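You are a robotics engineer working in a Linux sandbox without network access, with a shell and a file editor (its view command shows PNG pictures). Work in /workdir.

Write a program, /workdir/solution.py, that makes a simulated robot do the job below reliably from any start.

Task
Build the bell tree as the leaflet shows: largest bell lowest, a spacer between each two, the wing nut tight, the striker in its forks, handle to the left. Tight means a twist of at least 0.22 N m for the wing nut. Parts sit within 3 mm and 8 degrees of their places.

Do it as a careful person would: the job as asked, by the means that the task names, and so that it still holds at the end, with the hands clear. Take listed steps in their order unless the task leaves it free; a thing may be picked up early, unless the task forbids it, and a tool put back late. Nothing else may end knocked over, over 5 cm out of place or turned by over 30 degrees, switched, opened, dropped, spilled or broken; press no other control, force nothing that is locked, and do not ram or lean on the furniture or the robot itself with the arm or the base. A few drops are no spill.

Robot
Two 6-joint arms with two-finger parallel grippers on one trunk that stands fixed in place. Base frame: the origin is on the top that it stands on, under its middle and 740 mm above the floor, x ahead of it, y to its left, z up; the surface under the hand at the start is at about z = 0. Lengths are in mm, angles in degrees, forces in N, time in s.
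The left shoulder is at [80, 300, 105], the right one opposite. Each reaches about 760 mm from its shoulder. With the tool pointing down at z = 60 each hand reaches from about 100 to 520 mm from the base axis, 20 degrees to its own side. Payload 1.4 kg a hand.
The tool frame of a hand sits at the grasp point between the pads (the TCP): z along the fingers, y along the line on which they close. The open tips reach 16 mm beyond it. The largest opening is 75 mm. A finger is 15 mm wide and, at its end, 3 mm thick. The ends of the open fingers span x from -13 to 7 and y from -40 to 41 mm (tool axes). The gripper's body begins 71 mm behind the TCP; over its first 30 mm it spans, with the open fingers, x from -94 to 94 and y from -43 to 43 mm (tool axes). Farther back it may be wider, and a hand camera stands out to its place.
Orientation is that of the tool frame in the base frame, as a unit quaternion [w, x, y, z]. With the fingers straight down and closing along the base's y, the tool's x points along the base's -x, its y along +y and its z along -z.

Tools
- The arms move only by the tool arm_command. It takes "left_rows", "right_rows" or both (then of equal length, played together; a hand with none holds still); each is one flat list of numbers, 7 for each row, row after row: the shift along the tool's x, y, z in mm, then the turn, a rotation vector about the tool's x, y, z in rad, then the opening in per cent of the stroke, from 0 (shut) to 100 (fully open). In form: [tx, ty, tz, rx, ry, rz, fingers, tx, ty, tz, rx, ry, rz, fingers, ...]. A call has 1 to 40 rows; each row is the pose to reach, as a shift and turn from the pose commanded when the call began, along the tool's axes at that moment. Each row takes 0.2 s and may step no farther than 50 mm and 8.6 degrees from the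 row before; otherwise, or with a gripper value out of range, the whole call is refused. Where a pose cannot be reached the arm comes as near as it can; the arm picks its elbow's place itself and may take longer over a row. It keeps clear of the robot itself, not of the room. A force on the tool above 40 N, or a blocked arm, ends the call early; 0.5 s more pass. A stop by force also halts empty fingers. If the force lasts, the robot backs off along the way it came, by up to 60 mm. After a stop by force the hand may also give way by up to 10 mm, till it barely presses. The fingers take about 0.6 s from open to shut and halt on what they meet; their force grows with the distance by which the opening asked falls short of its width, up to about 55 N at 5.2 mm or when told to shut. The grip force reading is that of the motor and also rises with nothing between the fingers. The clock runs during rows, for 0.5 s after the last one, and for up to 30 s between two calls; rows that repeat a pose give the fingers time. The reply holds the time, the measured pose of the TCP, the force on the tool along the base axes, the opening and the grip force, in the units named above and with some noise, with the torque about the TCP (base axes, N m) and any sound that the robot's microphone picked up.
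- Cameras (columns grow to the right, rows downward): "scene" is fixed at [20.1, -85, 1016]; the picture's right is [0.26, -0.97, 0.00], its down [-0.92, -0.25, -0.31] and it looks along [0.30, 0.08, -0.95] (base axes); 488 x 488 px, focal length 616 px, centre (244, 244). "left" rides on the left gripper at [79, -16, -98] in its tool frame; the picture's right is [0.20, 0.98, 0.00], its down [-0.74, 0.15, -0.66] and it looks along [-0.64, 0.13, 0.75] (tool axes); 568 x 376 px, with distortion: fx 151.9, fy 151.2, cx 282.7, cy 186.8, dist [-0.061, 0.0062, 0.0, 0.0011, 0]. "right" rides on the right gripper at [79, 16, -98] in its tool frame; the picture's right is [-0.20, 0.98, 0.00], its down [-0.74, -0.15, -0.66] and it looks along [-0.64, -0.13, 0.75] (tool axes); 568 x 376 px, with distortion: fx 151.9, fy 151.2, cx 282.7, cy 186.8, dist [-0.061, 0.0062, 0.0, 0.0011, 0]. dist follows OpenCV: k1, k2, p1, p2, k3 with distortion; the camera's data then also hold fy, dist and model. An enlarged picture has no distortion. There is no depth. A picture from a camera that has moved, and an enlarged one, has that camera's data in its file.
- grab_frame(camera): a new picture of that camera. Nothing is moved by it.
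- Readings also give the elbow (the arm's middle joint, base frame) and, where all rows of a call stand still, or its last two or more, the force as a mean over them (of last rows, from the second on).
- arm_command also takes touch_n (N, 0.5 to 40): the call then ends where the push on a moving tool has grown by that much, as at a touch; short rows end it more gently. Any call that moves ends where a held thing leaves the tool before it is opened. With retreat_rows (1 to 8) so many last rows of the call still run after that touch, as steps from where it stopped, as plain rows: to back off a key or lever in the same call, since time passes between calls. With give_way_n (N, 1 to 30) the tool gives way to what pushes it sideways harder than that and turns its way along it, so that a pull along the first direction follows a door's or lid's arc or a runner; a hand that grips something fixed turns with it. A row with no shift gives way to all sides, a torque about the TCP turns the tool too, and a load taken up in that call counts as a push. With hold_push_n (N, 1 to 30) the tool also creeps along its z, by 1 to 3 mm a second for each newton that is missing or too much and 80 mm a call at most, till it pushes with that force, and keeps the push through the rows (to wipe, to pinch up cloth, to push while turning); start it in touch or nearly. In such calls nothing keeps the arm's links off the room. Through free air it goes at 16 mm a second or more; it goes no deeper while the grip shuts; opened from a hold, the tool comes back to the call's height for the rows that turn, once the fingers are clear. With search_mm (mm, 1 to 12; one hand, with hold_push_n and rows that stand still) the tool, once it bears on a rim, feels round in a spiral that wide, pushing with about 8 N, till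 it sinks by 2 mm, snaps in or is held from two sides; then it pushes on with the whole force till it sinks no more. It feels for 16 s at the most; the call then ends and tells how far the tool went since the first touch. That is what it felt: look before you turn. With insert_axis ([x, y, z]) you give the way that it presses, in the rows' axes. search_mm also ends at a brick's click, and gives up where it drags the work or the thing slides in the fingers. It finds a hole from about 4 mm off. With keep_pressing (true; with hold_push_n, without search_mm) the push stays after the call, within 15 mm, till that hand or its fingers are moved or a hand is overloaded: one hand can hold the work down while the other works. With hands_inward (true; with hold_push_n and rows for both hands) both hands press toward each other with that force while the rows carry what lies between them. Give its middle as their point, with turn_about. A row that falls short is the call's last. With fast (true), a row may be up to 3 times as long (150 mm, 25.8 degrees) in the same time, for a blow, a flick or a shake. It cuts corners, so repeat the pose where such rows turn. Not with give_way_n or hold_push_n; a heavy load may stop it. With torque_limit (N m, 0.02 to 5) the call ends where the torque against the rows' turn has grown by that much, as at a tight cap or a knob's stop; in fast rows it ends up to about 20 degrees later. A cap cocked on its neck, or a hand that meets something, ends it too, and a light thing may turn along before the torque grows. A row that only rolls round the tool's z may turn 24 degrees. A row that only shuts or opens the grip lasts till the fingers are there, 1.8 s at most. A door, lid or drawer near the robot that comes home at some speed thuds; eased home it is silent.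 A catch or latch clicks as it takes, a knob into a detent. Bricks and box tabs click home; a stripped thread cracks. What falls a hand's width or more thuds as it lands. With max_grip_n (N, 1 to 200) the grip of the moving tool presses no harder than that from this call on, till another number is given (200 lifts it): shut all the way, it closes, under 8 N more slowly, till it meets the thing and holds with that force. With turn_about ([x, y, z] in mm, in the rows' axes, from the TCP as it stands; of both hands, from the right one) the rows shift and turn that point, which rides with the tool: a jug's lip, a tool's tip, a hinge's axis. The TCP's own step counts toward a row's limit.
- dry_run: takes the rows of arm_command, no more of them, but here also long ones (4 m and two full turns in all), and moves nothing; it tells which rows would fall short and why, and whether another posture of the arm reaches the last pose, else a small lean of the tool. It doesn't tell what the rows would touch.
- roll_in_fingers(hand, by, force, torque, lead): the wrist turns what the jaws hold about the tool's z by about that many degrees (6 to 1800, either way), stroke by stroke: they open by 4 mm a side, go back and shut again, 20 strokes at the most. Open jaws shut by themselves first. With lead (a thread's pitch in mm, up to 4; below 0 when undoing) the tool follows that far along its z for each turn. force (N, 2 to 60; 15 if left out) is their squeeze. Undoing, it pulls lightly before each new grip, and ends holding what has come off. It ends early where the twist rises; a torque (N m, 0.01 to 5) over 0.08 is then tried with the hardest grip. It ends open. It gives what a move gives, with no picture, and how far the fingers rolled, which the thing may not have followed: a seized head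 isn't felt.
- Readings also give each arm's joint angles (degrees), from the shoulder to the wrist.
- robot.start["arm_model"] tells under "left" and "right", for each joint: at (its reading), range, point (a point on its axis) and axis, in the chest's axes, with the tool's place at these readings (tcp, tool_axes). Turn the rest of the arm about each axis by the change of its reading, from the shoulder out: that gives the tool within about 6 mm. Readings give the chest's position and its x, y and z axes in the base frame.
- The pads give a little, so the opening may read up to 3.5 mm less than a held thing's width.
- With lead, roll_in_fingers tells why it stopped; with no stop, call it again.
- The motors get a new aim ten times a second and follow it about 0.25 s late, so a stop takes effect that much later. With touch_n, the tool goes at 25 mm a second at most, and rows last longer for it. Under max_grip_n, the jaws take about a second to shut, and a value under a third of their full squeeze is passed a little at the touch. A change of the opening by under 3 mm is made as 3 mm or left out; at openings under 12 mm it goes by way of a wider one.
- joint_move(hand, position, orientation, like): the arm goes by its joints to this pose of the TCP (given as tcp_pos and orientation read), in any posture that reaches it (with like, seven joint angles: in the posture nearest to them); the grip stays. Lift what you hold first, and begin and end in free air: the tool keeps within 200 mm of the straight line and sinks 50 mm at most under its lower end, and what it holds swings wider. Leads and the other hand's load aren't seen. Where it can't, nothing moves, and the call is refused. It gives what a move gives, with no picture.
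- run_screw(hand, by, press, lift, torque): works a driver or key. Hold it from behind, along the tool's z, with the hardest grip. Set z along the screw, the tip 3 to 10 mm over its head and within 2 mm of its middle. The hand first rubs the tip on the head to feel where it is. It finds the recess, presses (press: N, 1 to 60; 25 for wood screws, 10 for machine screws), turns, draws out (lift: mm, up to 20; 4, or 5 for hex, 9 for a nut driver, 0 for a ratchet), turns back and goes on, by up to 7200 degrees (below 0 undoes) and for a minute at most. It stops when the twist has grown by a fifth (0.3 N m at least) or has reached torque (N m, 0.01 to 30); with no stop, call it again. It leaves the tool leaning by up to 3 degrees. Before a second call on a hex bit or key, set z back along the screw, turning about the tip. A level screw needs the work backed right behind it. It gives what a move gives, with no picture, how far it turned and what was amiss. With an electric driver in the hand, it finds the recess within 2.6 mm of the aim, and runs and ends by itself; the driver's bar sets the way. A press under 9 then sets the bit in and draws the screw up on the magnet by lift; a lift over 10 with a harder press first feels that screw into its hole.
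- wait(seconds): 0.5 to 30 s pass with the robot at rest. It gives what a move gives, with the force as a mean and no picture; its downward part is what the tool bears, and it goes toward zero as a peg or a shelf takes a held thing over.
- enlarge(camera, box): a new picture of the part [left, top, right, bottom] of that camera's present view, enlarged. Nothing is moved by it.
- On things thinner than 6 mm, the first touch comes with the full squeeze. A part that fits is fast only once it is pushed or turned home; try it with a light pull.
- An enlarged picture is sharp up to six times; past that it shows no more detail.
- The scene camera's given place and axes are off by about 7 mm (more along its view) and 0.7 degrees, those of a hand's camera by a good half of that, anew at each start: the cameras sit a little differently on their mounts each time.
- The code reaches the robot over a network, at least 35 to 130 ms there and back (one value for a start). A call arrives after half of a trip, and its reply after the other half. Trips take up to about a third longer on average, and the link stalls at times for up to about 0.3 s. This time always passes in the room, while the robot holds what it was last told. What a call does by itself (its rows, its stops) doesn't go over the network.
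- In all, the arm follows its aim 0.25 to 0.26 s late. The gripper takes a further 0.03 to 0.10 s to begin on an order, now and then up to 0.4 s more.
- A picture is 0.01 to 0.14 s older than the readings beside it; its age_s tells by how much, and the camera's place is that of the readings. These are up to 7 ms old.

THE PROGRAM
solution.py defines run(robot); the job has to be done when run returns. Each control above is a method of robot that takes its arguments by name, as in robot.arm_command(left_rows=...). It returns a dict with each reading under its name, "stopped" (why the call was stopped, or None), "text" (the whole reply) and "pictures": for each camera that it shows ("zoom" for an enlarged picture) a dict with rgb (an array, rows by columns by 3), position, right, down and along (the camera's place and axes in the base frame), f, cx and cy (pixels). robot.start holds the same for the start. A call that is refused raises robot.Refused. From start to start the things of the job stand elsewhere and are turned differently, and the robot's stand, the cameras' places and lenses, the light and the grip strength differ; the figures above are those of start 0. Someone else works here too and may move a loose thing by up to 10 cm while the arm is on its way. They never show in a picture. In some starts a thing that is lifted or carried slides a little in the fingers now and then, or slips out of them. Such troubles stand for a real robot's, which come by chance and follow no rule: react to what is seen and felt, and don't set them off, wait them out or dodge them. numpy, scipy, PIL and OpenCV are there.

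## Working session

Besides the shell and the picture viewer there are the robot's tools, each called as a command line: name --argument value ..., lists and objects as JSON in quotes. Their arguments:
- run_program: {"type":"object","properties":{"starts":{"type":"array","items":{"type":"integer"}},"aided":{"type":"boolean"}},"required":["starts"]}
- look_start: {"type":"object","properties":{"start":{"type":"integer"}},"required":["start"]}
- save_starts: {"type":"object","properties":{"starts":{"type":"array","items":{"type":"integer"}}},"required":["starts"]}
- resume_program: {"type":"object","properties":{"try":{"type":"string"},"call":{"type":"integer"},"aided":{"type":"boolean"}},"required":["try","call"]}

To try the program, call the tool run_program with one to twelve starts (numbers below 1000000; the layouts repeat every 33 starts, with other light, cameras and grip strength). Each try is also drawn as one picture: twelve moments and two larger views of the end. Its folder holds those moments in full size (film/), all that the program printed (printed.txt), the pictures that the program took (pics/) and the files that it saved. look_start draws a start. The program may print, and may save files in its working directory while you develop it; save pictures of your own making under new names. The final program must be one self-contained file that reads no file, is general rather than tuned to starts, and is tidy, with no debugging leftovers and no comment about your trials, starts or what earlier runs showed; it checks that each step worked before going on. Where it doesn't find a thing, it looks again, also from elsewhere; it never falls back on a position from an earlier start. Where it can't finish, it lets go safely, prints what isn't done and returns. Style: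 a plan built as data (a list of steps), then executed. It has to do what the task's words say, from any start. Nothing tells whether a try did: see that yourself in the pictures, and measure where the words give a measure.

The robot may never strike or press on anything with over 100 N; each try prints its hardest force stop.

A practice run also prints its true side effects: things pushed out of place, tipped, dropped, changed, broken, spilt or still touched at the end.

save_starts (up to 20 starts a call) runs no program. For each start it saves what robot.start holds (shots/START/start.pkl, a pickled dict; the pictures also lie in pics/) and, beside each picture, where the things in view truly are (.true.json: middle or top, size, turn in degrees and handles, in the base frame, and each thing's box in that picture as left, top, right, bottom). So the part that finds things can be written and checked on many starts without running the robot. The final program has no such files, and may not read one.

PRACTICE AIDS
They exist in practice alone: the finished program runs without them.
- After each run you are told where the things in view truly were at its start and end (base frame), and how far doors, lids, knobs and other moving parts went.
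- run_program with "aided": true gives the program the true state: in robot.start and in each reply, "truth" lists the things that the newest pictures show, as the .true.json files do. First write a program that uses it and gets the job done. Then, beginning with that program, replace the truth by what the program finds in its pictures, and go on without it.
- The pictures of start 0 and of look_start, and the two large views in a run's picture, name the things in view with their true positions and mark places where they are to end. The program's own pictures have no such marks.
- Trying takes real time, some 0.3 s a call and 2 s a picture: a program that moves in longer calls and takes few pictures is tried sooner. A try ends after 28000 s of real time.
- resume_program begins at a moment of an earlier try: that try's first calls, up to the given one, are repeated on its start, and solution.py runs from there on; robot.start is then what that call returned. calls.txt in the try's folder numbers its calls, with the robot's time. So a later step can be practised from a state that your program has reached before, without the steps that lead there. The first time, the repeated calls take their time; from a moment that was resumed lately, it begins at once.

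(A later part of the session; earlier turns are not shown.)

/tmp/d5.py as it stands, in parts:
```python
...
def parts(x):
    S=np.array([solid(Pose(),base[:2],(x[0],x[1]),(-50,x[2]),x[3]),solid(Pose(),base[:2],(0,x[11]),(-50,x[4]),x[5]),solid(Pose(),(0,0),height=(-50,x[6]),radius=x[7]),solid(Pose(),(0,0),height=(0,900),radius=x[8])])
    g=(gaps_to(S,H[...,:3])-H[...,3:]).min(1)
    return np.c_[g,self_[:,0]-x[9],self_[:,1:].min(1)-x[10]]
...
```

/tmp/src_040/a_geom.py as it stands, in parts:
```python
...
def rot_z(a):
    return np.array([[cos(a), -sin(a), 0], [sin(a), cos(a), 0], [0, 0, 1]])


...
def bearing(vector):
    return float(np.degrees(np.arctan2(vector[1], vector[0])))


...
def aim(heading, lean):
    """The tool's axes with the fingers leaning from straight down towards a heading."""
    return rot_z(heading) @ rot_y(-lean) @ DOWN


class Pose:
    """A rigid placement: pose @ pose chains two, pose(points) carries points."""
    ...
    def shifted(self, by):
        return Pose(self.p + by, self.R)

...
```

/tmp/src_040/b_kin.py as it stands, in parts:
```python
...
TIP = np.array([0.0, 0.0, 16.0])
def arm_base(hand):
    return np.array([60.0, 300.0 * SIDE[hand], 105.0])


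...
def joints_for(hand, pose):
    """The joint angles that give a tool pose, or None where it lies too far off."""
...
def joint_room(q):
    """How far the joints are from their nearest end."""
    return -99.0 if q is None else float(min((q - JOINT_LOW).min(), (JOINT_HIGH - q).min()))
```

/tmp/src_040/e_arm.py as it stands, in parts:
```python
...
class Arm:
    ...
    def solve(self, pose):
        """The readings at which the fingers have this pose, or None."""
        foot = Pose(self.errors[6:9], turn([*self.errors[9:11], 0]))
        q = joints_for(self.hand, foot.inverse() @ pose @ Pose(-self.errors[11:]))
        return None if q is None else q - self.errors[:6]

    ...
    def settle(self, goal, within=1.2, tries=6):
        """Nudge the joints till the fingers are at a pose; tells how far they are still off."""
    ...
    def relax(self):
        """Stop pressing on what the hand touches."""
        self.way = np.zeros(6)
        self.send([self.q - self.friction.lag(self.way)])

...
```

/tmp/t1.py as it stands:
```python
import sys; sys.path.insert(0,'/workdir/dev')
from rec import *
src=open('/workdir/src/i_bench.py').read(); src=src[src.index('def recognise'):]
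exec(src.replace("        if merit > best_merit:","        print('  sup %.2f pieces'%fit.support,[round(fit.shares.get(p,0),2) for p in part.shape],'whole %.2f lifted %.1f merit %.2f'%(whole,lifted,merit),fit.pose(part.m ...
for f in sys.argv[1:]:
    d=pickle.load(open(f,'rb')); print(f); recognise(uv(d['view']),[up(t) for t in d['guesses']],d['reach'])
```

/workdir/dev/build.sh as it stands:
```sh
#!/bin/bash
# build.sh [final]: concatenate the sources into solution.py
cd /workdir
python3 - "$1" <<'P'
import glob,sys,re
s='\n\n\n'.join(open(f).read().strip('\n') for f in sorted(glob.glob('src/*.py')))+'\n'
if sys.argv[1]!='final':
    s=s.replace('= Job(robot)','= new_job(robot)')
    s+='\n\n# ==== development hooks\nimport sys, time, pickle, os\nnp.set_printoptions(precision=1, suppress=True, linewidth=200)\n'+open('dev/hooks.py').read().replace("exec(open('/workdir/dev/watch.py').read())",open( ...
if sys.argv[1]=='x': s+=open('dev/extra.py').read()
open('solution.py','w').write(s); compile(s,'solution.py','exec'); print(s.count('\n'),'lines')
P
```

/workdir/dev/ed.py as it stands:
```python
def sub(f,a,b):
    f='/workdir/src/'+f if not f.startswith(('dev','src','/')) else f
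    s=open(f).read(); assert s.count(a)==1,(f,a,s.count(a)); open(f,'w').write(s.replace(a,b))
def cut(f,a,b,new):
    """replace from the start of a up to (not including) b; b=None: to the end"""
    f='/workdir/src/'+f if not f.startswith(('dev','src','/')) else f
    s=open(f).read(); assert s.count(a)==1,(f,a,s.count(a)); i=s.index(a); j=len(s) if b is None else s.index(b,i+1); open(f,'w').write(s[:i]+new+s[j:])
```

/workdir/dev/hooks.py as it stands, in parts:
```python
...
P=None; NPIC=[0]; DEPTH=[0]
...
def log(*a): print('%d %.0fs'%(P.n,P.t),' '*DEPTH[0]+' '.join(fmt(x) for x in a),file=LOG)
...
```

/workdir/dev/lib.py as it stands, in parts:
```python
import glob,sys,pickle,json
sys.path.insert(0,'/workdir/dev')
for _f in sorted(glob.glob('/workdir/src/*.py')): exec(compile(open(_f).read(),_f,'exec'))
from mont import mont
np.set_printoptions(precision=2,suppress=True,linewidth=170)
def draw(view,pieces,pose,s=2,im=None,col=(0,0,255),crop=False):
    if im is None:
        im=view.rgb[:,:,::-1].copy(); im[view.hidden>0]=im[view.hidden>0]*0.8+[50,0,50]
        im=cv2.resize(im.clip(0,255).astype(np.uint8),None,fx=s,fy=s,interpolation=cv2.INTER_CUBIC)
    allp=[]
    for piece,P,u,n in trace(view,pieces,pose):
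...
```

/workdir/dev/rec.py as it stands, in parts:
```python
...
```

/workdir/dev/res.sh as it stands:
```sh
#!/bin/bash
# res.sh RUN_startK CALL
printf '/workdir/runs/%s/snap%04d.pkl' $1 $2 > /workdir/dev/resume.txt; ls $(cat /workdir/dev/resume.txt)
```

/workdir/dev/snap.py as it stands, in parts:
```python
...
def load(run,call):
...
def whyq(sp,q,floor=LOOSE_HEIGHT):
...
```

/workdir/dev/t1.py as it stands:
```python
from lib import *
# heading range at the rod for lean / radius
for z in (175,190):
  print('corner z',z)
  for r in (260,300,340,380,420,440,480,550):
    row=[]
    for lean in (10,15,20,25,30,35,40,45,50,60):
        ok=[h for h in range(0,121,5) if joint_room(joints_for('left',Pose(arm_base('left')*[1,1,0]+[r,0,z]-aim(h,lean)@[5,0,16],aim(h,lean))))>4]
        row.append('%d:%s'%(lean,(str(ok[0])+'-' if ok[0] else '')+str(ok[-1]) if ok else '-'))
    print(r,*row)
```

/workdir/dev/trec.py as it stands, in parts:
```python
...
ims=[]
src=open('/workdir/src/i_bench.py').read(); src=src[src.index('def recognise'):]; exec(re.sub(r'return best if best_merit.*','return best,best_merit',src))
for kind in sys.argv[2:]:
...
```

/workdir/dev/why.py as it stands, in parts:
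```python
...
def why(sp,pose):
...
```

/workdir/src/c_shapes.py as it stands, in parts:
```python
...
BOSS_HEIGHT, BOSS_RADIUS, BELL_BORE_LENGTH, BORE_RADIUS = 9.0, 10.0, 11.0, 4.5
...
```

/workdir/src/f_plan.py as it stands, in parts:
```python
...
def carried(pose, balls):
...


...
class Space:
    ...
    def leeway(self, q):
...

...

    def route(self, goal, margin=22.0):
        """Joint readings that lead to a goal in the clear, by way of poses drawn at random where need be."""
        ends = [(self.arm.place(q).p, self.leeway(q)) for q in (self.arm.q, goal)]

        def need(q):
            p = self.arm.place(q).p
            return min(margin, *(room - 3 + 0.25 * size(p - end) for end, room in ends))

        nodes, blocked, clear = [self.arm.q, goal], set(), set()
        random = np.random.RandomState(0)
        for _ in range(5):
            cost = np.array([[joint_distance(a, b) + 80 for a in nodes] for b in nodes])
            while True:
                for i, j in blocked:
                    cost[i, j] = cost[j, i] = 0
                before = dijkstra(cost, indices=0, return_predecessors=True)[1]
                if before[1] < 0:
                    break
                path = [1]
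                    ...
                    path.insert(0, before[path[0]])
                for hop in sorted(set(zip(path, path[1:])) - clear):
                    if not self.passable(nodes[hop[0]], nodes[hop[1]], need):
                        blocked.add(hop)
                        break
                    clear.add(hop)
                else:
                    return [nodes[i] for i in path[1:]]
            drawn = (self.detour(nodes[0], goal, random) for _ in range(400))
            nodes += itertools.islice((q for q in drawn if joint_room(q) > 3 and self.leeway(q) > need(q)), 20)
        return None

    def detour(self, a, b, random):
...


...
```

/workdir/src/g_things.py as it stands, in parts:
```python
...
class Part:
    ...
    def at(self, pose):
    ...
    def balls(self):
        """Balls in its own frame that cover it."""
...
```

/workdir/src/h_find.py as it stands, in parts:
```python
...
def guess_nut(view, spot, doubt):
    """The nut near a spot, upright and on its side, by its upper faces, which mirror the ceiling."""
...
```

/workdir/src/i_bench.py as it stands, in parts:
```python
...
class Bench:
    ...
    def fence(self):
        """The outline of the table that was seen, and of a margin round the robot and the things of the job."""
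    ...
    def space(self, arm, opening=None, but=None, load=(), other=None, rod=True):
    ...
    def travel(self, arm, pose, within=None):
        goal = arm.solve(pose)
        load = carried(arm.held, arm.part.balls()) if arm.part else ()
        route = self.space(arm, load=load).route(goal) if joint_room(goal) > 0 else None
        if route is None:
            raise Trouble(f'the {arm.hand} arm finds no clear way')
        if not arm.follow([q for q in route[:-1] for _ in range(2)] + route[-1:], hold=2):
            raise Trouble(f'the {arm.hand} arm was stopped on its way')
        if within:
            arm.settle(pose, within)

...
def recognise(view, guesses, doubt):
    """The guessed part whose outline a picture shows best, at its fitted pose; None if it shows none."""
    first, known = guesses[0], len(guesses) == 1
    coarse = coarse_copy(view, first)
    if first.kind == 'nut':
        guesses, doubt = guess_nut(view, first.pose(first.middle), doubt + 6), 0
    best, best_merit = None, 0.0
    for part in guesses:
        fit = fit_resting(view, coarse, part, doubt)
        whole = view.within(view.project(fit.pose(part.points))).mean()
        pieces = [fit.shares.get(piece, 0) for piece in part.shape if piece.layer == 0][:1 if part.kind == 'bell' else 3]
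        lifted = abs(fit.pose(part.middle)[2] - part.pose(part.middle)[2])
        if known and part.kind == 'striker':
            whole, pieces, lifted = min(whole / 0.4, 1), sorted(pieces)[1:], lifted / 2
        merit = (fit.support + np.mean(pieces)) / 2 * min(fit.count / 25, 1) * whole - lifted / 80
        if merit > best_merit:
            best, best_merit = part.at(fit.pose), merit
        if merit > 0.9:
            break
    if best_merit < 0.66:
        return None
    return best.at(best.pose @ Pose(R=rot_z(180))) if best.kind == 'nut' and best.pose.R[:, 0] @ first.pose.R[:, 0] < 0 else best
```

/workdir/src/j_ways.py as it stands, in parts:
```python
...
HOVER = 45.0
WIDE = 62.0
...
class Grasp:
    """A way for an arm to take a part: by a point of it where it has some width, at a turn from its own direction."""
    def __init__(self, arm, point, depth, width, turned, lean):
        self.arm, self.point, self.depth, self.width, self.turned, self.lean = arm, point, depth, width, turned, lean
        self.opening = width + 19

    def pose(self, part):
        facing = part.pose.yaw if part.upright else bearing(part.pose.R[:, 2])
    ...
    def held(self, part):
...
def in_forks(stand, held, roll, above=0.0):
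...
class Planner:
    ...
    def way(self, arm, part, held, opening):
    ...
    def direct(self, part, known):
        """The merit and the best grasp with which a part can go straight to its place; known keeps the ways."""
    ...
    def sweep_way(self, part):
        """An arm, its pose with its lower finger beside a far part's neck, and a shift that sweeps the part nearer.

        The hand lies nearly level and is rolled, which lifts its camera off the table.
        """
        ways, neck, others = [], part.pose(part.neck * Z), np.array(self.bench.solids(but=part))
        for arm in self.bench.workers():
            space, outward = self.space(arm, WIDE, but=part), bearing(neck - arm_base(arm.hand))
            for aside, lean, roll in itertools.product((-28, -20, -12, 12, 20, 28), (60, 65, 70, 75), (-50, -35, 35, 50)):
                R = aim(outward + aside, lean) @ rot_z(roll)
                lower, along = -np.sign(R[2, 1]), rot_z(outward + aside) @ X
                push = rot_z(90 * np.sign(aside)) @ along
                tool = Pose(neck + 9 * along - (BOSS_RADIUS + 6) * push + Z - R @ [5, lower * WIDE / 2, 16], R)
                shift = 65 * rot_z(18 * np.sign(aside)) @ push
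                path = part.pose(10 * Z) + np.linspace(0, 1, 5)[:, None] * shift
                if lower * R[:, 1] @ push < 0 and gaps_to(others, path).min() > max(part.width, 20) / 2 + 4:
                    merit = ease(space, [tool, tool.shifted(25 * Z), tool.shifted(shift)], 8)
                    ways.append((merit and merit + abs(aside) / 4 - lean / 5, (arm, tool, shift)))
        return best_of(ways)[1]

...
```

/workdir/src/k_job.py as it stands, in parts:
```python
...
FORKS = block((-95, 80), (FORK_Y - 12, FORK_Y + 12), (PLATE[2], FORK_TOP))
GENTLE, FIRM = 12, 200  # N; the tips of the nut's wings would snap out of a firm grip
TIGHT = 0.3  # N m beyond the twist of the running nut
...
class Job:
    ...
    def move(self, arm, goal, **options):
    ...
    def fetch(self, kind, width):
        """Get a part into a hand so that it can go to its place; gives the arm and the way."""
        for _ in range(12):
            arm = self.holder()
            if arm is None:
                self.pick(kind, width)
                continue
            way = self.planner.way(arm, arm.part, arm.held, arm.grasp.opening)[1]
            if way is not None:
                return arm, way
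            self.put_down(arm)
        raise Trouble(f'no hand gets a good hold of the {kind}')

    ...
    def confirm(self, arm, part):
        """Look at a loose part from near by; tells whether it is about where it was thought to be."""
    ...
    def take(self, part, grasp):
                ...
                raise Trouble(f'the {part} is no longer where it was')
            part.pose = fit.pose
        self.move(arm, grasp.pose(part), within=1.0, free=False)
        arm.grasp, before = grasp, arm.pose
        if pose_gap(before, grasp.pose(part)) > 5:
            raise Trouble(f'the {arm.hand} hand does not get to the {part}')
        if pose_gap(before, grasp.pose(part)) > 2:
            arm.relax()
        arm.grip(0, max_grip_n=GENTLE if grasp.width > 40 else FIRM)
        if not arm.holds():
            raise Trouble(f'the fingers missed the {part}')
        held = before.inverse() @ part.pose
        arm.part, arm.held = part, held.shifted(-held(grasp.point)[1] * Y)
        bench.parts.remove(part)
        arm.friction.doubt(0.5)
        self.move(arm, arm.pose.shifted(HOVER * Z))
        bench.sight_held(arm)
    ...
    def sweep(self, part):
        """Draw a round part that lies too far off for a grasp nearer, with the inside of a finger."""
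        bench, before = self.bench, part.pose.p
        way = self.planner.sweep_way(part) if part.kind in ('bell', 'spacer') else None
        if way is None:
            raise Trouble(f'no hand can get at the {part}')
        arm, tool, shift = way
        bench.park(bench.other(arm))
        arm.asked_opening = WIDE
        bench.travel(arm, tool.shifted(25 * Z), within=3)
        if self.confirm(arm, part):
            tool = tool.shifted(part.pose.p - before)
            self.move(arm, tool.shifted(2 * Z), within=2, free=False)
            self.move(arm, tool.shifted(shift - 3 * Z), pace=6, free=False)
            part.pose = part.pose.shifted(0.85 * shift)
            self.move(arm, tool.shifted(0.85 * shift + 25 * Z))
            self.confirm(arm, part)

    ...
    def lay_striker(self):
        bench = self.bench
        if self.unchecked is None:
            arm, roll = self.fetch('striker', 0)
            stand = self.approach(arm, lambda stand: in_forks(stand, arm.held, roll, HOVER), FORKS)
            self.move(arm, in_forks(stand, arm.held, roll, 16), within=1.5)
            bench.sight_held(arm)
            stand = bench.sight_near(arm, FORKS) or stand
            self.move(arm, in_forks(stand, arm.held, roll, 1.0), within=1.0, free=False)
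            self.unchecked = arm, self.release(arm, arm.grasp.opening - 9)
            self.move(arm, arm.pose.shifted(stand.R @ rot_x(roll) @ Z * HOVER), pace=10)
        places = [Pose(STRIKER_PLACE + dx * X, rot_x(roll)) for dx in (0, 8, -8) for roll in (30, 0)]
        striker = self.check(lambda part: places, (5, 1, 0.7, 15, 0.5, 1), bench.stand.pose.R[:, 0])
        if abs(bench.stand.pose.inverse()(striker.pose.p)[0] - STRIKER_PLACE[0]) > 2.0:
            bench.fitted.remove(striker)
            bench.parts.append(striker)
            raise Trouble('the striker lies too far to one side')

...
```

View /tmp/m.png

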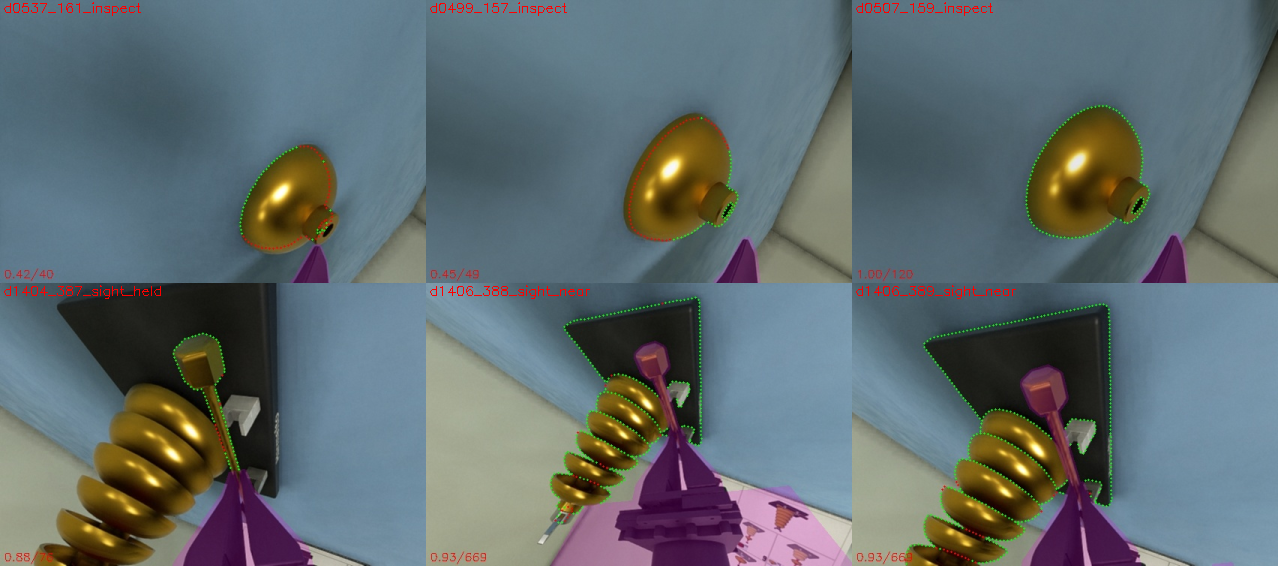

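```bash
cd /workdir && for d in runs/04[02]_start*; do awk '/STEP lay the/{f=1} f' $d/log.txt | grep -E "> take|^[0-9]+ [0-9]+s move z(2|3)[0-9] .*seat|STOP|sight_fitted" | tail -4 | grep -v "^.*take.*XX" | cut -c1-150 | sed "s/^/${d#runs/} /" | sed 's/striker<[^>]*>//'; done; grep -n "FORK" src/c_shapes.py; python3 /tmp/t1.py runs/042_start60/rec0537.pkl runs/042_start37/rec0499.pkl
```

```text
040_start35 1581 2179s  > take  left lean 5 turned 0 at [-76.  -0.  -0.]
040_start35 1612 2216s  > take  left lean 5 turned 0 at [62.  0.  0.]
040_start35 1645 2256s  sight_fitted -> <[361.  118.1  32.1] y97 t13> 0.64/107 
040_start36 1325 1801s   > take  right lean 35 turned 0 at [15.  0.  0.]
040_start36 1361 1845s   sight_fitted -> None 0.44/74 
040_start36 1365 1853s   sight_fitted -> <[ 366.  -330.1   33.4] y-4 t32> 0.91/162 
040_start38 1787 2256s move z30 off [-0.   0.8 -0.1] 0.4 deg op 4.40 seat [ -7.7 -65.3  34. ] F [0.1 0.  1. ]
040_start38 1793 2264s sight_fitted -> None 0.53/92 
040_start38 1797 2269s sight_fitted -> None 0.47/77 
040_start38 1801 2272s sight_fitted -> None 0.29/48 
040_start39 2084 3238s > take  left lean 35 turned 0 at [15.  0.  0.]
040_start39 2117 3280s move z31 off [0.5 0.  0.7] 0.2 deg op 4.50 seat [ -7.4 -66.2  35.2] F [-0.1  4.8 -0.6]
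040_start39 2123 3289s sight_fitted -> None 0.50/82 
040_start39 2127 3293s sight_fitted -> <[262.3 -49.5  33.4] y-16 t28> 0.72/116 cpu 2
040_start46 1365 1905s move z32 off [-0.2 -0.  -0.4] 0.2 deg op 13.70 seat [ -7.6 -65.8  34. ] F [-0.8 -0.8 -2.7]
040_start46 1371 1915s sight_fitted -> None 0.42/71 
040_start46 1375 1922s sight_fitted -> None 0.44/71 
040_start46 1379 1926s sight_fitted -> <[288.3 -30.5  33.5] y-12 t21> 0.74/123 
042_start37 988 1328s > take  right lean 35 turned 0 at [0. 0. 0.]
042_start37 1008 1353s > take  right lean 5 turned 0 at [62.  0.  0.]
042_start54 1052 1447s > take  right lean -10 turned 0 at [-76.  -0.  -0.]
042_start54 1076 1482s > take  right lean 20 turned 180 at [0. 0. 0.]
042_start54 1102 1516s move z31 off [0.4 0.6 0. ] 0.4 deg op 4.70 seat [ -7.7 -66.7  36. ] F [-3.2 -2.5  0.8]
042_start54 1108 1523s sight_fitted -> <[ 403.5 -105.9   34.2] y-150 t0> 0.80/135 
042_start59 1207 1588s sight_fitted -> <[ 442.6 -266.1   32.4] y38 t10> 0.97/107 
042_start59 1211 1595s > take  right lean 35 turned 0 at [-76.  -0.  -0.]
042_start59 1232 1616s move z32 off [ 0.2 -0.2 -0. ] 0.2 deg op 13.50 seat [ -7.2 -66.2  33.7] F [ 2.1 -2.   0.1]
042_start59 1238 1624s sight_fitted -> <[ 438.7 -270.5   32.4] y37 t54> 0.85/70 
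042_start60 1376 1711s > take  right lean 20 turned 180 at [0. 0. 0.]
042_start60 1413 1754s move z29 off [0.8 0.8 1.3] 0.2 deg op 4.70 seat [ -8.  -66.7  35.3] F [-9.   6.1 13.5]
042_start60 1414 1755s STOP stopped in row 1 (right hand): the force on the tool passed its limit at 40 N (the reading
042_start60 1420 1761s sight_fitted -> <[ 372.2 -245.9   33. ] y-142 t33> 0.87/144 
042_start67 1257 1637s > take  right lean 20 turned 180 at [-76.  -0.  -0.]
042_start67 1263 1653s > take  left lean 35 turned 0 at [0. 0. 0.]
042_start67 1309 1708s move z30 off [-0.6 -0.4 -0.6] 0.2 deg op 4.40 seat [ -8.2 -66.8  33.6] F [-0.9  3.5  4.8]
042_start67 1315 1716s sight_fitted -> <[141.1  23.1  33.6] y-123 t17> 0.90/147 
40:FORK_X, FORK_Y, FORK_FLOOR, FORK_TOP = 35.0, -52.5, 29.0, 39.0
88:    for x in (-FORK_X, FORK_X):
90:        pieces.append(block(xs, (FORK_Y - 9, FORK_Y + 9), (PLATE[2], FORK_FLOOR)))
92:            pieces.append(np.vstack([block(xs, (FORK_Y + 4 * s, FORK_Y + 9 * s), (FORK_FLOOR - 1, FORK_TOP - 3.5)),
93:                                     block(xs, (FORK_Y + 6.5 * s, FORK_Y + 9 * s), (FORK_TOP,))]))
runs/042_start60/rec0537.pkl
  sup 0.42 pieces [0.45, 0.29, 0.42] whole 1.00 lifted 8.4 merit 0.33 [ 744.37 -355.18   23.6 ]
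runs/042_start37/rec0499.pkl
  sup 0.45 pieces [0.26, 0.94, 1.0] whole 1.00 lifted 4.9 merit 0.29 [ 750.32 -304.31   17.46]
```

```bash
cd /workdir && cat > /tmp/e1.py <<'E'
import sys; sys.path.insert(0,'dev')
from ed import *
sub('j_ways.py',"""        self.opening = width + 19
""","""        self.opening = width + 19
        self.firm = width < 40  # the tips of the nut's wings would snap out of a firm grip
""")
sub('k_job.py',"GENTLE, FIRM = 12, 200  # N; the tips of the nut's wings would snap out of a firm grip","GENTLE, FIRM = 12, 200  # N")
sub('k_job.py',"max_grip_n=GENTLE if grasp.width > 40 else FIRM","max_grip_n=FIRM if grasp.firm else GENTLE")
sub('k_job.py',"""            way = self.planner.way(arm, arm.part, arm.held, arm.grasp.opening)[1]
""","""            way = self.planner.way(arm, arm.part, arm.held, arm.grasp.opening)[1] if arm.grasp.firm else None
""")
sub('k_job.py',"""            self.move(arm, in_forks(stand, arm.held, roll, 1.0), within=1.0, free=False)
""","""            self.move(arm, in_forks(stand, arm.held, roll, 8), within=1.0)
            self.move(arm, in_forks(stand, arm.held, roll, 1.0), free=False)
            if arm.settle(in_forks(stand, arm.held, roll, 1.0), 1.2, 2) > 1.5:
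                arm.relax()
""")
sub('i_bench.py',"""        guesses, doubt = guess_nut(view, first.pose(first.middle), doubt + 6), 0
""","""        guesses, doubt = guess_nut(view, first.pose(first.middle), doubt + 6), 0
    elif known:
        guesses = [first.at(first.pose.shifted(height * Z)) for height in (0, 6, -6)]
""")
E
python3 /tmp/e1.py; python3 /tmp/t1.py runs/042_start60/rec0537.pkl runs/042_start37/rec0499.pkl; cat /tmp/t1.py; cat dev/extra.py
```

```text
runs/042_start60/rec0537.pkl
  sup 0.42 pieces [0.45, 0.29, 0.42] whole 1.00 lifted 8.4 merit 0.33 [ 744.37 -355.18   23.6 ]
  sup 0.98 pieces [0.99, 0.93, 1.0] whole 1.00 lifted 9.1 merit 0.87 [ 735.51 -351.89   30.34]
  sup 0.26 pieces [0.37, 0.0, 0.0] whole 1.00 lifted 4.7 merit 0.23 [ 759.46 -359.87   13.91]
runs/042_start37/rec0499.pkl
  sup 0.45 pieces [0.26, 0.94, 1.0] whole 1.00 lifted 4.9 merit 0.29 [ 750.32 -304.31   17.46]
  sup 1.00 pieces [1.0, 1.0, 1.0] whole 1.00 lifted 0.3 merit 1.00 [ 744.29 -303.47   18.9 ]
import sys; sys.path.insert(0,'/workdir/dev')
from rec import *
src=open('/workdir/src/i_bench.py').read(); src=src[src.index('def recognise'):]
exec(src.replace("        if merit > best_merit:","        print('  sup %.2f pieces'%fit.support,[round(fit.shares.get(p,0),2) for p in part.shape],'whole %.2f lifted %.1f merit %.2f'%(whole,lifted,merit),fit.pose(part.middle))\n        if merit > best_merit:"))
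for f in sys.argv[1:]:
    d=pickle.load(open(f,'rb')); print(f); recognise(uv(d['view']),[up(t) for t in d['guesses']],d['reach'])

_make=make_plan
def make_plan(job):
    plan=_make(job); return plan[:[s.words for s in plan].index('start the wing nut on the thread')+1]
```

```bash
cd /workdir && cat >> dev/watch.py <<'E'
_send=Arm.send
def send(s,commands,*a,**k):
    r=_send(s,commands,*a,**k)
    if not r and 'torque grew' not in s.reply['stopped']:
        log('  AT',s.pose,'q',s.q,'F',np.array(s.reply[s.hand+'_ft_force']),'op',s.opening)
        with open('stops.txt','a') as f: print(P.n,s.reply['text'],np.array(commands),file=f)
    return r
Arm.send=send
E
cat > dev/extra.py <<'E'

_make=make_plan
def make_plan(job):
    plan=_make(job); return plan[:[s.words for s in plan].index('put the 64 mm bell on the rod')+1]
_take=Job.take
def take(s,part,grasp): raise SystemExit
Job.take=take
E
dev/build.sh x; dev/res.sh 042_start60 529
```

```text
2511 lines
/workdir/runs/042_start60/snap0529.pkl
```

resume_program --try "042_start60" --call 529

```text
start 60: the program ran to its end; ended at 605 s after 26 calls; force stops 0; side effects: bt bell5 is still touched; picture: runs/043_start60/film.png
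truly, at the start (base frame, mm): bell tree stand middle [394.0, -294.0, 89.0], turned -141.0 degrees; cup bell middle [647.0, -230.0, 18.0], turned -61.0 degrees; spacer middle [324.0, -180.0, 5.0], turned -26.0 degrees; cup bell middle [250.0, 105.0, 17.0], turned -59.0 degrees; spacer middle [313.0, -55.0, 5.0], turned 47.0 degrees; cup bell middle [663.0, -448.0, 16.0], turned -45.0 degrees; spacer middle [164.0, -203.0, 5.0], turned -30.0 degrees; cup bell middle [421.0, -46.0, 15.0], turned -97.0 degrees; spacer middle [237.0, -74.0, 5.0], turned -26.0 degrees; cup bell middle [712.0, -348.0, 14.0], turned -49.0 degrees; spacer middle [131.0, -65.0, 5.0], turned -34.0 degrees; cup bell middle [578.0, -351.0, 13.0], turned -29.0 degrees; striker middle [519.0, -459.0, 7.0], turned -19.0 degrees; wing nut middle [327.0, -111.0, 9.0], turned -69.0 degrees; leaflet middle [545.0, 81.0, 133.0], turned -48.0 degrees
truly, at the end (base frame, mm): bell tree stand middle [394.0, -294.0, 89.0], turned -141.0 degrees; cup bell middle [402.0, -304.0, 44.0], turned -108.0 degrees; cup bell middle [402.0, -304.0, 65.0], turned -111.0 degrees; spacer middle [402.0, -304.0, 66.0], turned -44.0 degrees; cup bell middle [403.0, -304.0, 87.0], turned -62.0 degrees; spacer middle [164.0, -203.0, 5.0], turned -30.0 degrees; cup bell middle [402.0, -304.0, 109.0], turned -108.0 degrees; cup bell middle [690.0, -309.0, 14.0], turned -43.0 degrees; spacer middle [403.0, -304.0, 129.0], turned -97.0 degrees; cup bell middle [578.0, -351.0, 13.0], turned -29.0 degrees; striker middle [519.0, -459.0, 7.0], turned -19.0 degrees; wing nut middle [327.0, -111.0, 9.0], turned -69.0 degrees; leaflet middle [545.0, 81.0, 133.0], turned -48.0 degrees
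```

```bash
cd /workdir && cut -c1-200 runs/043_start60/log.txt; cat runs/043_start60/stops.txt | cut -c1-300
```

```text
529 0s STEP put the 64 mm bell on the rod
529 0s > sweep 64 mm bell<[ 717.5 -347.5    1.7] y0 t0>
530 577s  STOP stopped in row 18 (right hand): the arm was blocked; the commanded pose is now the measure
530 577s    AT <[ 727.7 -347.3   87.6] y125 t114> q [-12.4  68.   33.6  21.8  62.8  35.8] F [3.9 0.3 0.6] op 62.40
530 577s TROUBLE in sweep the right arm was stopped on its way 
530 577s > recover
535 583s > sweep 64 mm bell<[ 717.5 -347.5    1.7] y0 t0>
538 586s   inspect -> 64 mm bell<[ 729.5 -352.5    3. ] y0 t1> 0.99/106 
538 586s  confirm right 64 mm bell<[ 729.5 -352.5    3. ] y0 t1> -> True  
538 586s TROUBLE in sweep the right arm cannot go straight on 
538 586s > recover
542 590s > sweep 64 mm bell<[ 729.5 -352.5    3. ] y0 t1>
545 594s   inspect -> 64 mm bell<[ 724.5 -352.1    1.4] y0 t1> 1.00/125 
545 594s  confirm right 64 mm bell<[ 724.5 -352.1    1.4] y0 t1> -> True  
552 601s  move z48 off [-0.4 -0.6 -3.1] 0.8 deg op 62.40 F [-3.9  0.8  0.5]
553 604s  move z43 off [ 9.5 -5.2  1.6] 2.1 deg op 62.40 F [ 3.8 -2.3  1.1]
554 605s  move z71 off [ -0.9  -0.2 -22.6] 1.9 deg op 62.40 F [ 0.3  0.6 -1.8]
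555 605s   inspect -> 64 mm bell<[ 696.4 -311.2    0.3] y0 t1> 0.98/110 
555 605s  confirm right 64 mm bell<[ 696.4 -311.2    0.3] y0 t1> -> True  
555 605s END cpu 4
530 t: 577.2
left_tcp_pos: [267.6, 299.3, 270.9]
left_orientation: [0.24, -0.016, 0.971, -0.004]
left_ft_force: [0.8, 0.5, 0.0]
left_mean force: [-0.09, 0.51, -0.07]
left_moment: [0.04, 0.01, -0.01]
left_opening: 74.9
left_grip_force: 0.0
left_joint angles: [-0.3, -19.5, 0.0, 86.8, 85.0, 89.8, 1.6]
left_elbow: [-8.0, 300.0, 354.0]
right_tcp_pos: [738.2, -347.7, 67.4]
right_orientation: [0.409, 0.248, 0.827, 0.296]
right_ft_force: [3.9, 0.3, 0.6]
right_mean force: [-4.45, 0.94, -0.34]
right_moment: [-0.02, -0.01, -0.04]
right_opening: 62.4
right_grip_force: 0.1
right_joint angles: [-12.4, 68.1, 0.0, 33.6, 21.8, 62.9, 35.8]
right_elbow: [319.1, -356.9, 204.0]
right joints allow a turn about the tool's z of: [80.0, -150.0]
chest position: [-0.2, 0.2, 104.8]
chest axes: [[1.0, 0.0, 0.0], [0.0, 1.0, 0.0], [0.0, 0.0, 1.0]]
stops so far: 1
stopped in row 18 (right hand): the arm was blocked; the commanded pose is now the measured one [[  7.2  -0.9  96.2  62.9 108.9  31.7]
 [  6.8   2.   81.7  69.1  97.4  19.2]
 [  6.8   2.   81.7  69.1  97.4  19.2]
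 [-12.6  68.5  35.5  20.   62.2  36.8]]
```

```bash
cd /workdir && cat > /tmp/a.py <<'E'
import sys; sys.path.insert(0,'/workdir/dev')
from snap import *
job=load('042_start97',528); b=job.bench; pl=job.planner
part=[p for p in b.parts if p.width==64][0]; print(part.pose.p,[ (str(q),q.pose.p) for q in b.parts]); arm=b.arms[1]; print(arm.errors, b.leaflet.p, b.leaflet.yaw); print(b.fence())
neck=part.pose(part.neck*Z); space, outward = pl.space(arm, WIDE, but=part), bearing(neck - arm_base(arm.hand)); res=[]
for aside, lean, roll in itertools.product((-28, -20, -12,-5,5, 12, 20, 28), (60, 65, 70, 75,80,85), (-80,-65,-50, -35, 35, 50,65,80)):
    R = aim(outward + aside, lean) @ rot_z(roll)
    lower, along = -np.sign(R[2, 1]), rot_z(outward + aside) @ X
    push = rot_z(90 * np.sign(aside)) @ along
    tool = Pose(neck + 9 * along - (BOSS_RADIUS + 6) * push + Z - R @ [5, lower * WIDE / 2, 16], R)
    shift = 65 * rot_z(18 * np.sign(aside)) @ push
    if lower * R[:, 1] @ push < 0:
        w=min((why(space,t) for t in (tool, tool.shifted(25 * Z), tool.shifted(shift))),key=lambda t:t[0])
        res.append((w[0],aside,lean,roll,w[1:],arm.solve(tool)))
res.sort(key=lambda t:-t[0])
for r in res[:25]: print(r)
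for lean in (50,55,60,65,70,75,80,85,90):
    for r in range(800,600,-1):
        q=joints_for('right',Pose(np.array([60+r,-300,22])-aim(0,lean)@TIP,aim(0,lean)))
        if joint_room(q)>2: print(lean,r,q); break
E
python3 /tmp/a.py
```

```text
[ 782.7  -333.04    0.51] [('striker', array([ 364.22, -425.86,    9.34])), ('nut', array([ 242.62, -191.  ,    7.88])), ('spacer', array([ 106.13, -136.49,    0.21])), ('64 mm bell', array([ 782.7 , -333.04,    0.51])), ('56 mm bell', array([ 558.07, -332.42,   -0.67]))]
[  0.    -0.31  -0.34  -4.02   1.67   1.38 -17.91   2.47   3.15   0.13   0.26   0.54   0.06  -0.6 ] [607.5 -65.    0. ] -50.0
[[ 934.84 -301.  ]
 [ 925.71 -255.08]
 [ 899.69 -216.14]
 [ 482.35  379.35]
 [ 443.42  405.37]
 [ 397.5   414.5 ]
 [  60.    420.  ]
 [  14.08  410.87]
 [ -24.85  384.85]
 [ -50.87  345.92]
 [ -60.    300.  ]
 [ -60.   -300.  ]
 [ -50.87 -345.92]
 [  66.93 -578.02]
 [  92.95 -616.95]
 [ 131.88 -642.97]
 [ 597.39 -745.4 ]
 [ 777.4  -597.34]
 [ 925.71 -346.92]]
(21.2, 5, 75, 65, ('floor', None), array([-8.64, 75.13, 38.51, -3.96, 77.71, 60.64]))
(16.0, 5, 75, 80, ('floor', None), array([-9.78, 75.92, 39.1 , -5.27, 76.61, 75.34]))
(15.4, 5, 75, 50, ('solid', (51, array([ 433., -244.,   89.]))), array([-7.31, 74.18, 38.99, -3.55, 79.  , 45.99]))
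(12.3, 5, 80, 65, ('floor', None), array([ -8.78,  73.32,  47.08, -15.79,  77.35,  61.57]))
(12.3, 12, 80, 65, ('floor', None), array([-10.47,  78.21,  36.94, -10.11,  68.81,  59.95]))
(8.9, 5, 80, 50, ('floor', None), array([ -7.44,  72.09,  48.07, -15.6 ,  78.68,  46.8 ]))
(8.9, 12, 80, 50, ('floor', None), array([ -9.18,  75.77,  40.44, -11.25,  70.08,  45.19]))
(6.9, 5, 80, 80, ('floor', None), array([ -9.93,  74.69,  46.55, -16.6 ,  76.23,  76.36]))
(6.9, 12, 80, 80, ('floor', None), array([-11.56,  80.72,  34.04,  -9.65,  67.73,  74.74]))
(3.2, 5, 85, 65, ('floor', None), array([ -8.91,  73.43,  52.05, -25.97,  77.1 ,  62.53]))
(3.2, 12, 85, 65, ('floor', None), array([-10.68,  77.52,  43.48, -21.27,  68.36,  61.71]))
(-1.1, 5, 85, 50, ('floor', None), array([ -7.56,  71.97,  53.49, -25.97,  78.44,  47.65]))
(-1.1, 12, 85, 50, ('floor', None), array([ -9.4 ,  75.09,  46.97, -22.35,  69.63,  46.83]))
(-1.1, 20, 85, 50, ('floor', None), array([-11.27,  81.62,  33.41, -14.89,  59.81,  45.8 ]))
(-2.2, 5, 85, 80, ('floor', None), array([-10.04,  75.24,  50.68, -26.39,  75.96,  77.43]))
(-2.2, 12, 85, 80, ('floor', None), array([-11.75,  80.3 ,  40.07, -20.58,  67.29,  76.61]))
(-2.5, 5, 75, 35, ('floor', None), array([-5.87, 73.16, 40.45, -4.05, 80.4 , 31.37]))
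(-9.6, -5, 75, -50, ('solid', (51, array([ 433., -244.,   89.]))), array([  1.8 ,  74.08,  39.22,  -3.71,  97.46, -49.06]))
(-12.8, 5, 80, 35, ('floor', None), array([ -5.99,  71.11,  49.44, -16.02,  80.11,  32.05]))
(-12.8, 12, 80, 35, ('floor', None), array([ -7.79,  73.64,  44.17, -12.93,  71.45,  30.45]))
(-15.2, -5, 80, -50, ('floor', None), array([  1.92,  72.02,  48.25, -15.74,  97.75, -49.85]))
(-18.3, -5, 75, -65, ('solid', (51, array([ 433., -244.,   89.]))), array([  3.13,  75.  ,  38.81,  -4.16,  98.75, -63.71]))
(-18.6, -5, 80, -65, ('solid', (51, array([ 433., -244.,   89.]))), array([  3.27,  73.22,  47.32, -15.97,  99.07, -64.61]))
(-20.2, -5, 75, -35, ('floor', None), array([  0.35,  73.09,  40.61,  -4.17,  96.07, -34.43]))
(-22.2, -12, 80, -50, ('solid', (51, array([ 433., -244.,   67.]))), array([  3.67,  75.64,  40.78, -11.52, 106.36, -48.25]))
50 685 [ 0.   68.33 31.34 30.33 90.   -0.  ]
55 705 [ 0.   70.11 31.32 23.57 90.   -0.  ]
60 724 [ 0.   72.54 30.31 17.15 90.   -0.  ]
65 740 [ 0.   74.3  30.89  9.82 90.   -0.  ]
70 754 [ 0.   76.31 31.19  2.5  90.   -0.  ]
75 766 [ 0.   78.72 30.91 -4.63 90.   -0.  ]
80 775 [  0.    80.92  31.23 -12.15  90.    -0.  ]
85 782 [  0.    83.74  30.43 -19.18  90.    -0.  ]
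90 785 [  0.    85.81  31.32 -27.13  90.    -0.  ]
```

```bash
cd /workdir && cat > /tmp/e1.py <<'E'
import sys; sys.path.insert(0,'dev')
from ed import *
sub('j_ways.py',"""itertools.product((-28, -20, -12, 12, 20, 28), (60, 65, 70, 75), (-50, -35, 35, 50)):
                R = aim(outward + aside, lean) @ rot_z(roll)
""","""itertools.product((-28, -20, -12, -5, 5, 12, 20, 28), range(60, 81, 5), (35, 50, 65)):
                R = aim(outward + aside, lean) @ rot_z(roll * np.sign(aside))
""")
sub('j_ways.py',"rot_z(18 * np.sign(aside))","rot_z(25 * np.sign(aside))")
sub('j_ways.py',"if lower * R[:, 1] @ push < 0 and gaps_to","if gaps_to")
sub('k_job.py',"""        if self.confirm(arm, part):
            tool = tool.shifted(part.pose.p - before)
""","""        if self.confirm(arm, part) and joint_room(arm.solve(tool.shifted(part.pose.p - before))) > 1.5:
            tool = tool.shifted(part.pose.p - before)
""")
sub('f_plan.py',"def route(self, goal, margin=22.0):","def route(self, goal, margin, random):")
sub('f_plan.py',"        random = np.random.RandomState(0)\n","")
sub('f_plan.py',"""            drawn = (self.detour(nodes[0], goal, random) for _ in range(400))
            nodes += itertools.islice((q for q in drawn if joint_room(q) > 3 and self.leeway(q) > need(q)), 20)
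""","""            aloft = (self.detour(nodes[0], goal, random) for _ in range(400))
            beside = (nodes[random.randint(len(nodes)) * (k % 2) or k // 2 % 2] + random.normal(0, 12, 6) for k in range(400))
            for drawn, count in ((aloft, 20), (beside, 8)):
                nodes += list(itertools.islice((q for q in drawn if joint_room(q) > 3 and self.leeway(q) > need(q)), count))
""")
sub('i_bench.py',"""        route = self.space(arm, load=load).route(goal) if joint_room(goal) > 0 else None
        if route is None:
""","""        space, route = self.space(arm, load=load), None
        for margin in (22, 18, 14, 10) if joint_room(goal) > 0 else ():
            route = route or space.route(goal, margin, self.random)
        if route is None:
""")
E
python3 /tmp/e1.py
cat > /tmp/a.py <<'E'
import sys; sys.path.insert(0,'/workdir/dev')
from snap import *
job=load('042_start97',528); b=job.bench; pl=job.planner
part=[p for p in b.parts if p.width==64][0]
for i in range(5):
    g=pl.direct(part,{})[1] or pl.detour(part,{})[0]
    if g: print('grasp',g.lean); break
    w=pl.sweep_way(part); print(part.pose.p,w and w[2]); part.pose=part.pose.shifted(.85*w[2])
job=load('042_start37',988); b=job.bench; pl=job.planner; arm=b.arms[1]
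p=b.parts[0]; p.pose=Pose([365.5,-452.5,9],rot_z(-26))
g=Grasp(arm,62*X,5.5,5,0,5)
arm.q=arm.solve(g.pose(p).shifted(40*Z)); arm.part,arm.held,arm.grasp=p,g.held(p),g; b.parts.remove(p); arm.opening=4.5; arm.asked_opening=0
m,roll=pl.way(arm,p,arm.held,g.opening); print(m,roll)
goal=in_forks(b.stand.pose,arm.held,roll,HOVER); q=arm.solve(goal)
sp=b.space(arm,load=carried(arm.held,p.balls()))
for margin in (22,18,14,10):
    t=time.time(); print(margin,[len(sp.route(q,margin,np.random.RandomState(s)) or []) for s in range(8)],time.time()-t)
job=load('042_start60',1316); b=job.bench; pl=job.planner; arm=b.arms[1]
p=b.parts[0]; p.pose=Pose([359,-480.9,10.9],rot_z(-121))
arm.q=arm.solve(Grasp(arm,-58*X,5.5,15,0,5).pose(p).shifted(45*Z)); arm.opening=34
for g in (Grasp(arm,0*X,5.5,5,180,5),Grasp(arm,15*X,5.5,5,180,-10)):
  q=arm.solve(g.pose(p).shifted(45*Z)); sp=b.space(arm); print(arm.q,q,whyq(sp,arm.q),whyq(sp,q))
  for margin in (22,18,14,10):
    t=time.time(); print(margin,[len(sp.route(q,margin,np.random.RandomState(s)) or []) for s in range(8)],time.time()-t)
E
python3 /tmp/a.py
```

```text
[ 782.7  -333.04    0.51] [-29.9   57.72   0.  ]
[ 757.29 -283.98    0.51] [-52.8   37.91   0.  ]
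grasp 55
2.0396886179429927 0
22 [2, 2, 2, 3, 3, 2, 3, 2] 11.462019920349121
18 [3, 3, 3, 3, 2, 2, 3, 2] 7.2622880935668945
14 [2, 3, 2, 2, 2, 2, 2, 2] 3.1889102458953857
10 [2, 2, 3, 2, 2, 2, 2, 2] 2.6181557178497314
[-25.42  24.    88.82  74.43  92.48  95.14] [-25.83  23.53  89.48  73.21  82.52 -85.27] (14.6, 'floor', None, 13.6) (14.6, 'floor', None, 14.8)
22 [2, 2, 2, 2, 2, 2, 2, 3] 1.9211061000823975
18 [3, 2, 2, 2, 2, 2, 2, 2] 2.6388893127441406
14 [2, 2, 2, 2, 2, 2, 2, 2] 1.828747034072876
10 [2, 2, 2, 2, 2, 2, 2, 2] 2.019754409790039
[-25.42  24.    88.82  74.43  92.48  95.14] [-21.43  25.56  89.66  73.27  97.42 -80.74] (14.6, 'floor', None, 13.6) (14.7, 'floor', None, 14.7)
22 [2, 2, 2, 2, 2, 2, 3, 2] 2.098353862762451
18 [2, 2, 2, 2, 2, 3, 3, 2] 2.2224414348602295
14 [2, 2, 2, 2, 2, 2, 2, 2] 1.4553589820861816
10 [2, 2, 2, 2, 2, 2, 2, 2] 1.3600397109985352
```

```bash
cd /workdir && sed -i 's|nodes\[random.randint(len(nodes)) \* (k % 2) or k // 2 % 2\]|nodes[random.randint(len(nodes) if k % 2 else 2)]|' src/f_plan.py && grep -n beside src/f_plan.py && dev/build.sh x && (nohup sh -c 'for i in $(seq 1 40); do uptime; sleep 30; done' > /tmp/load.txt 2>&1 &)
```

```text
129:            beside = (nodes[random.randint(len(nodes) if k % 2 else 2)] + random.normal(0, 12, 6) for k in range(400))
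130:            for drawn, count in ((aloft, 20), (beside, 8)):
2514 lines
```

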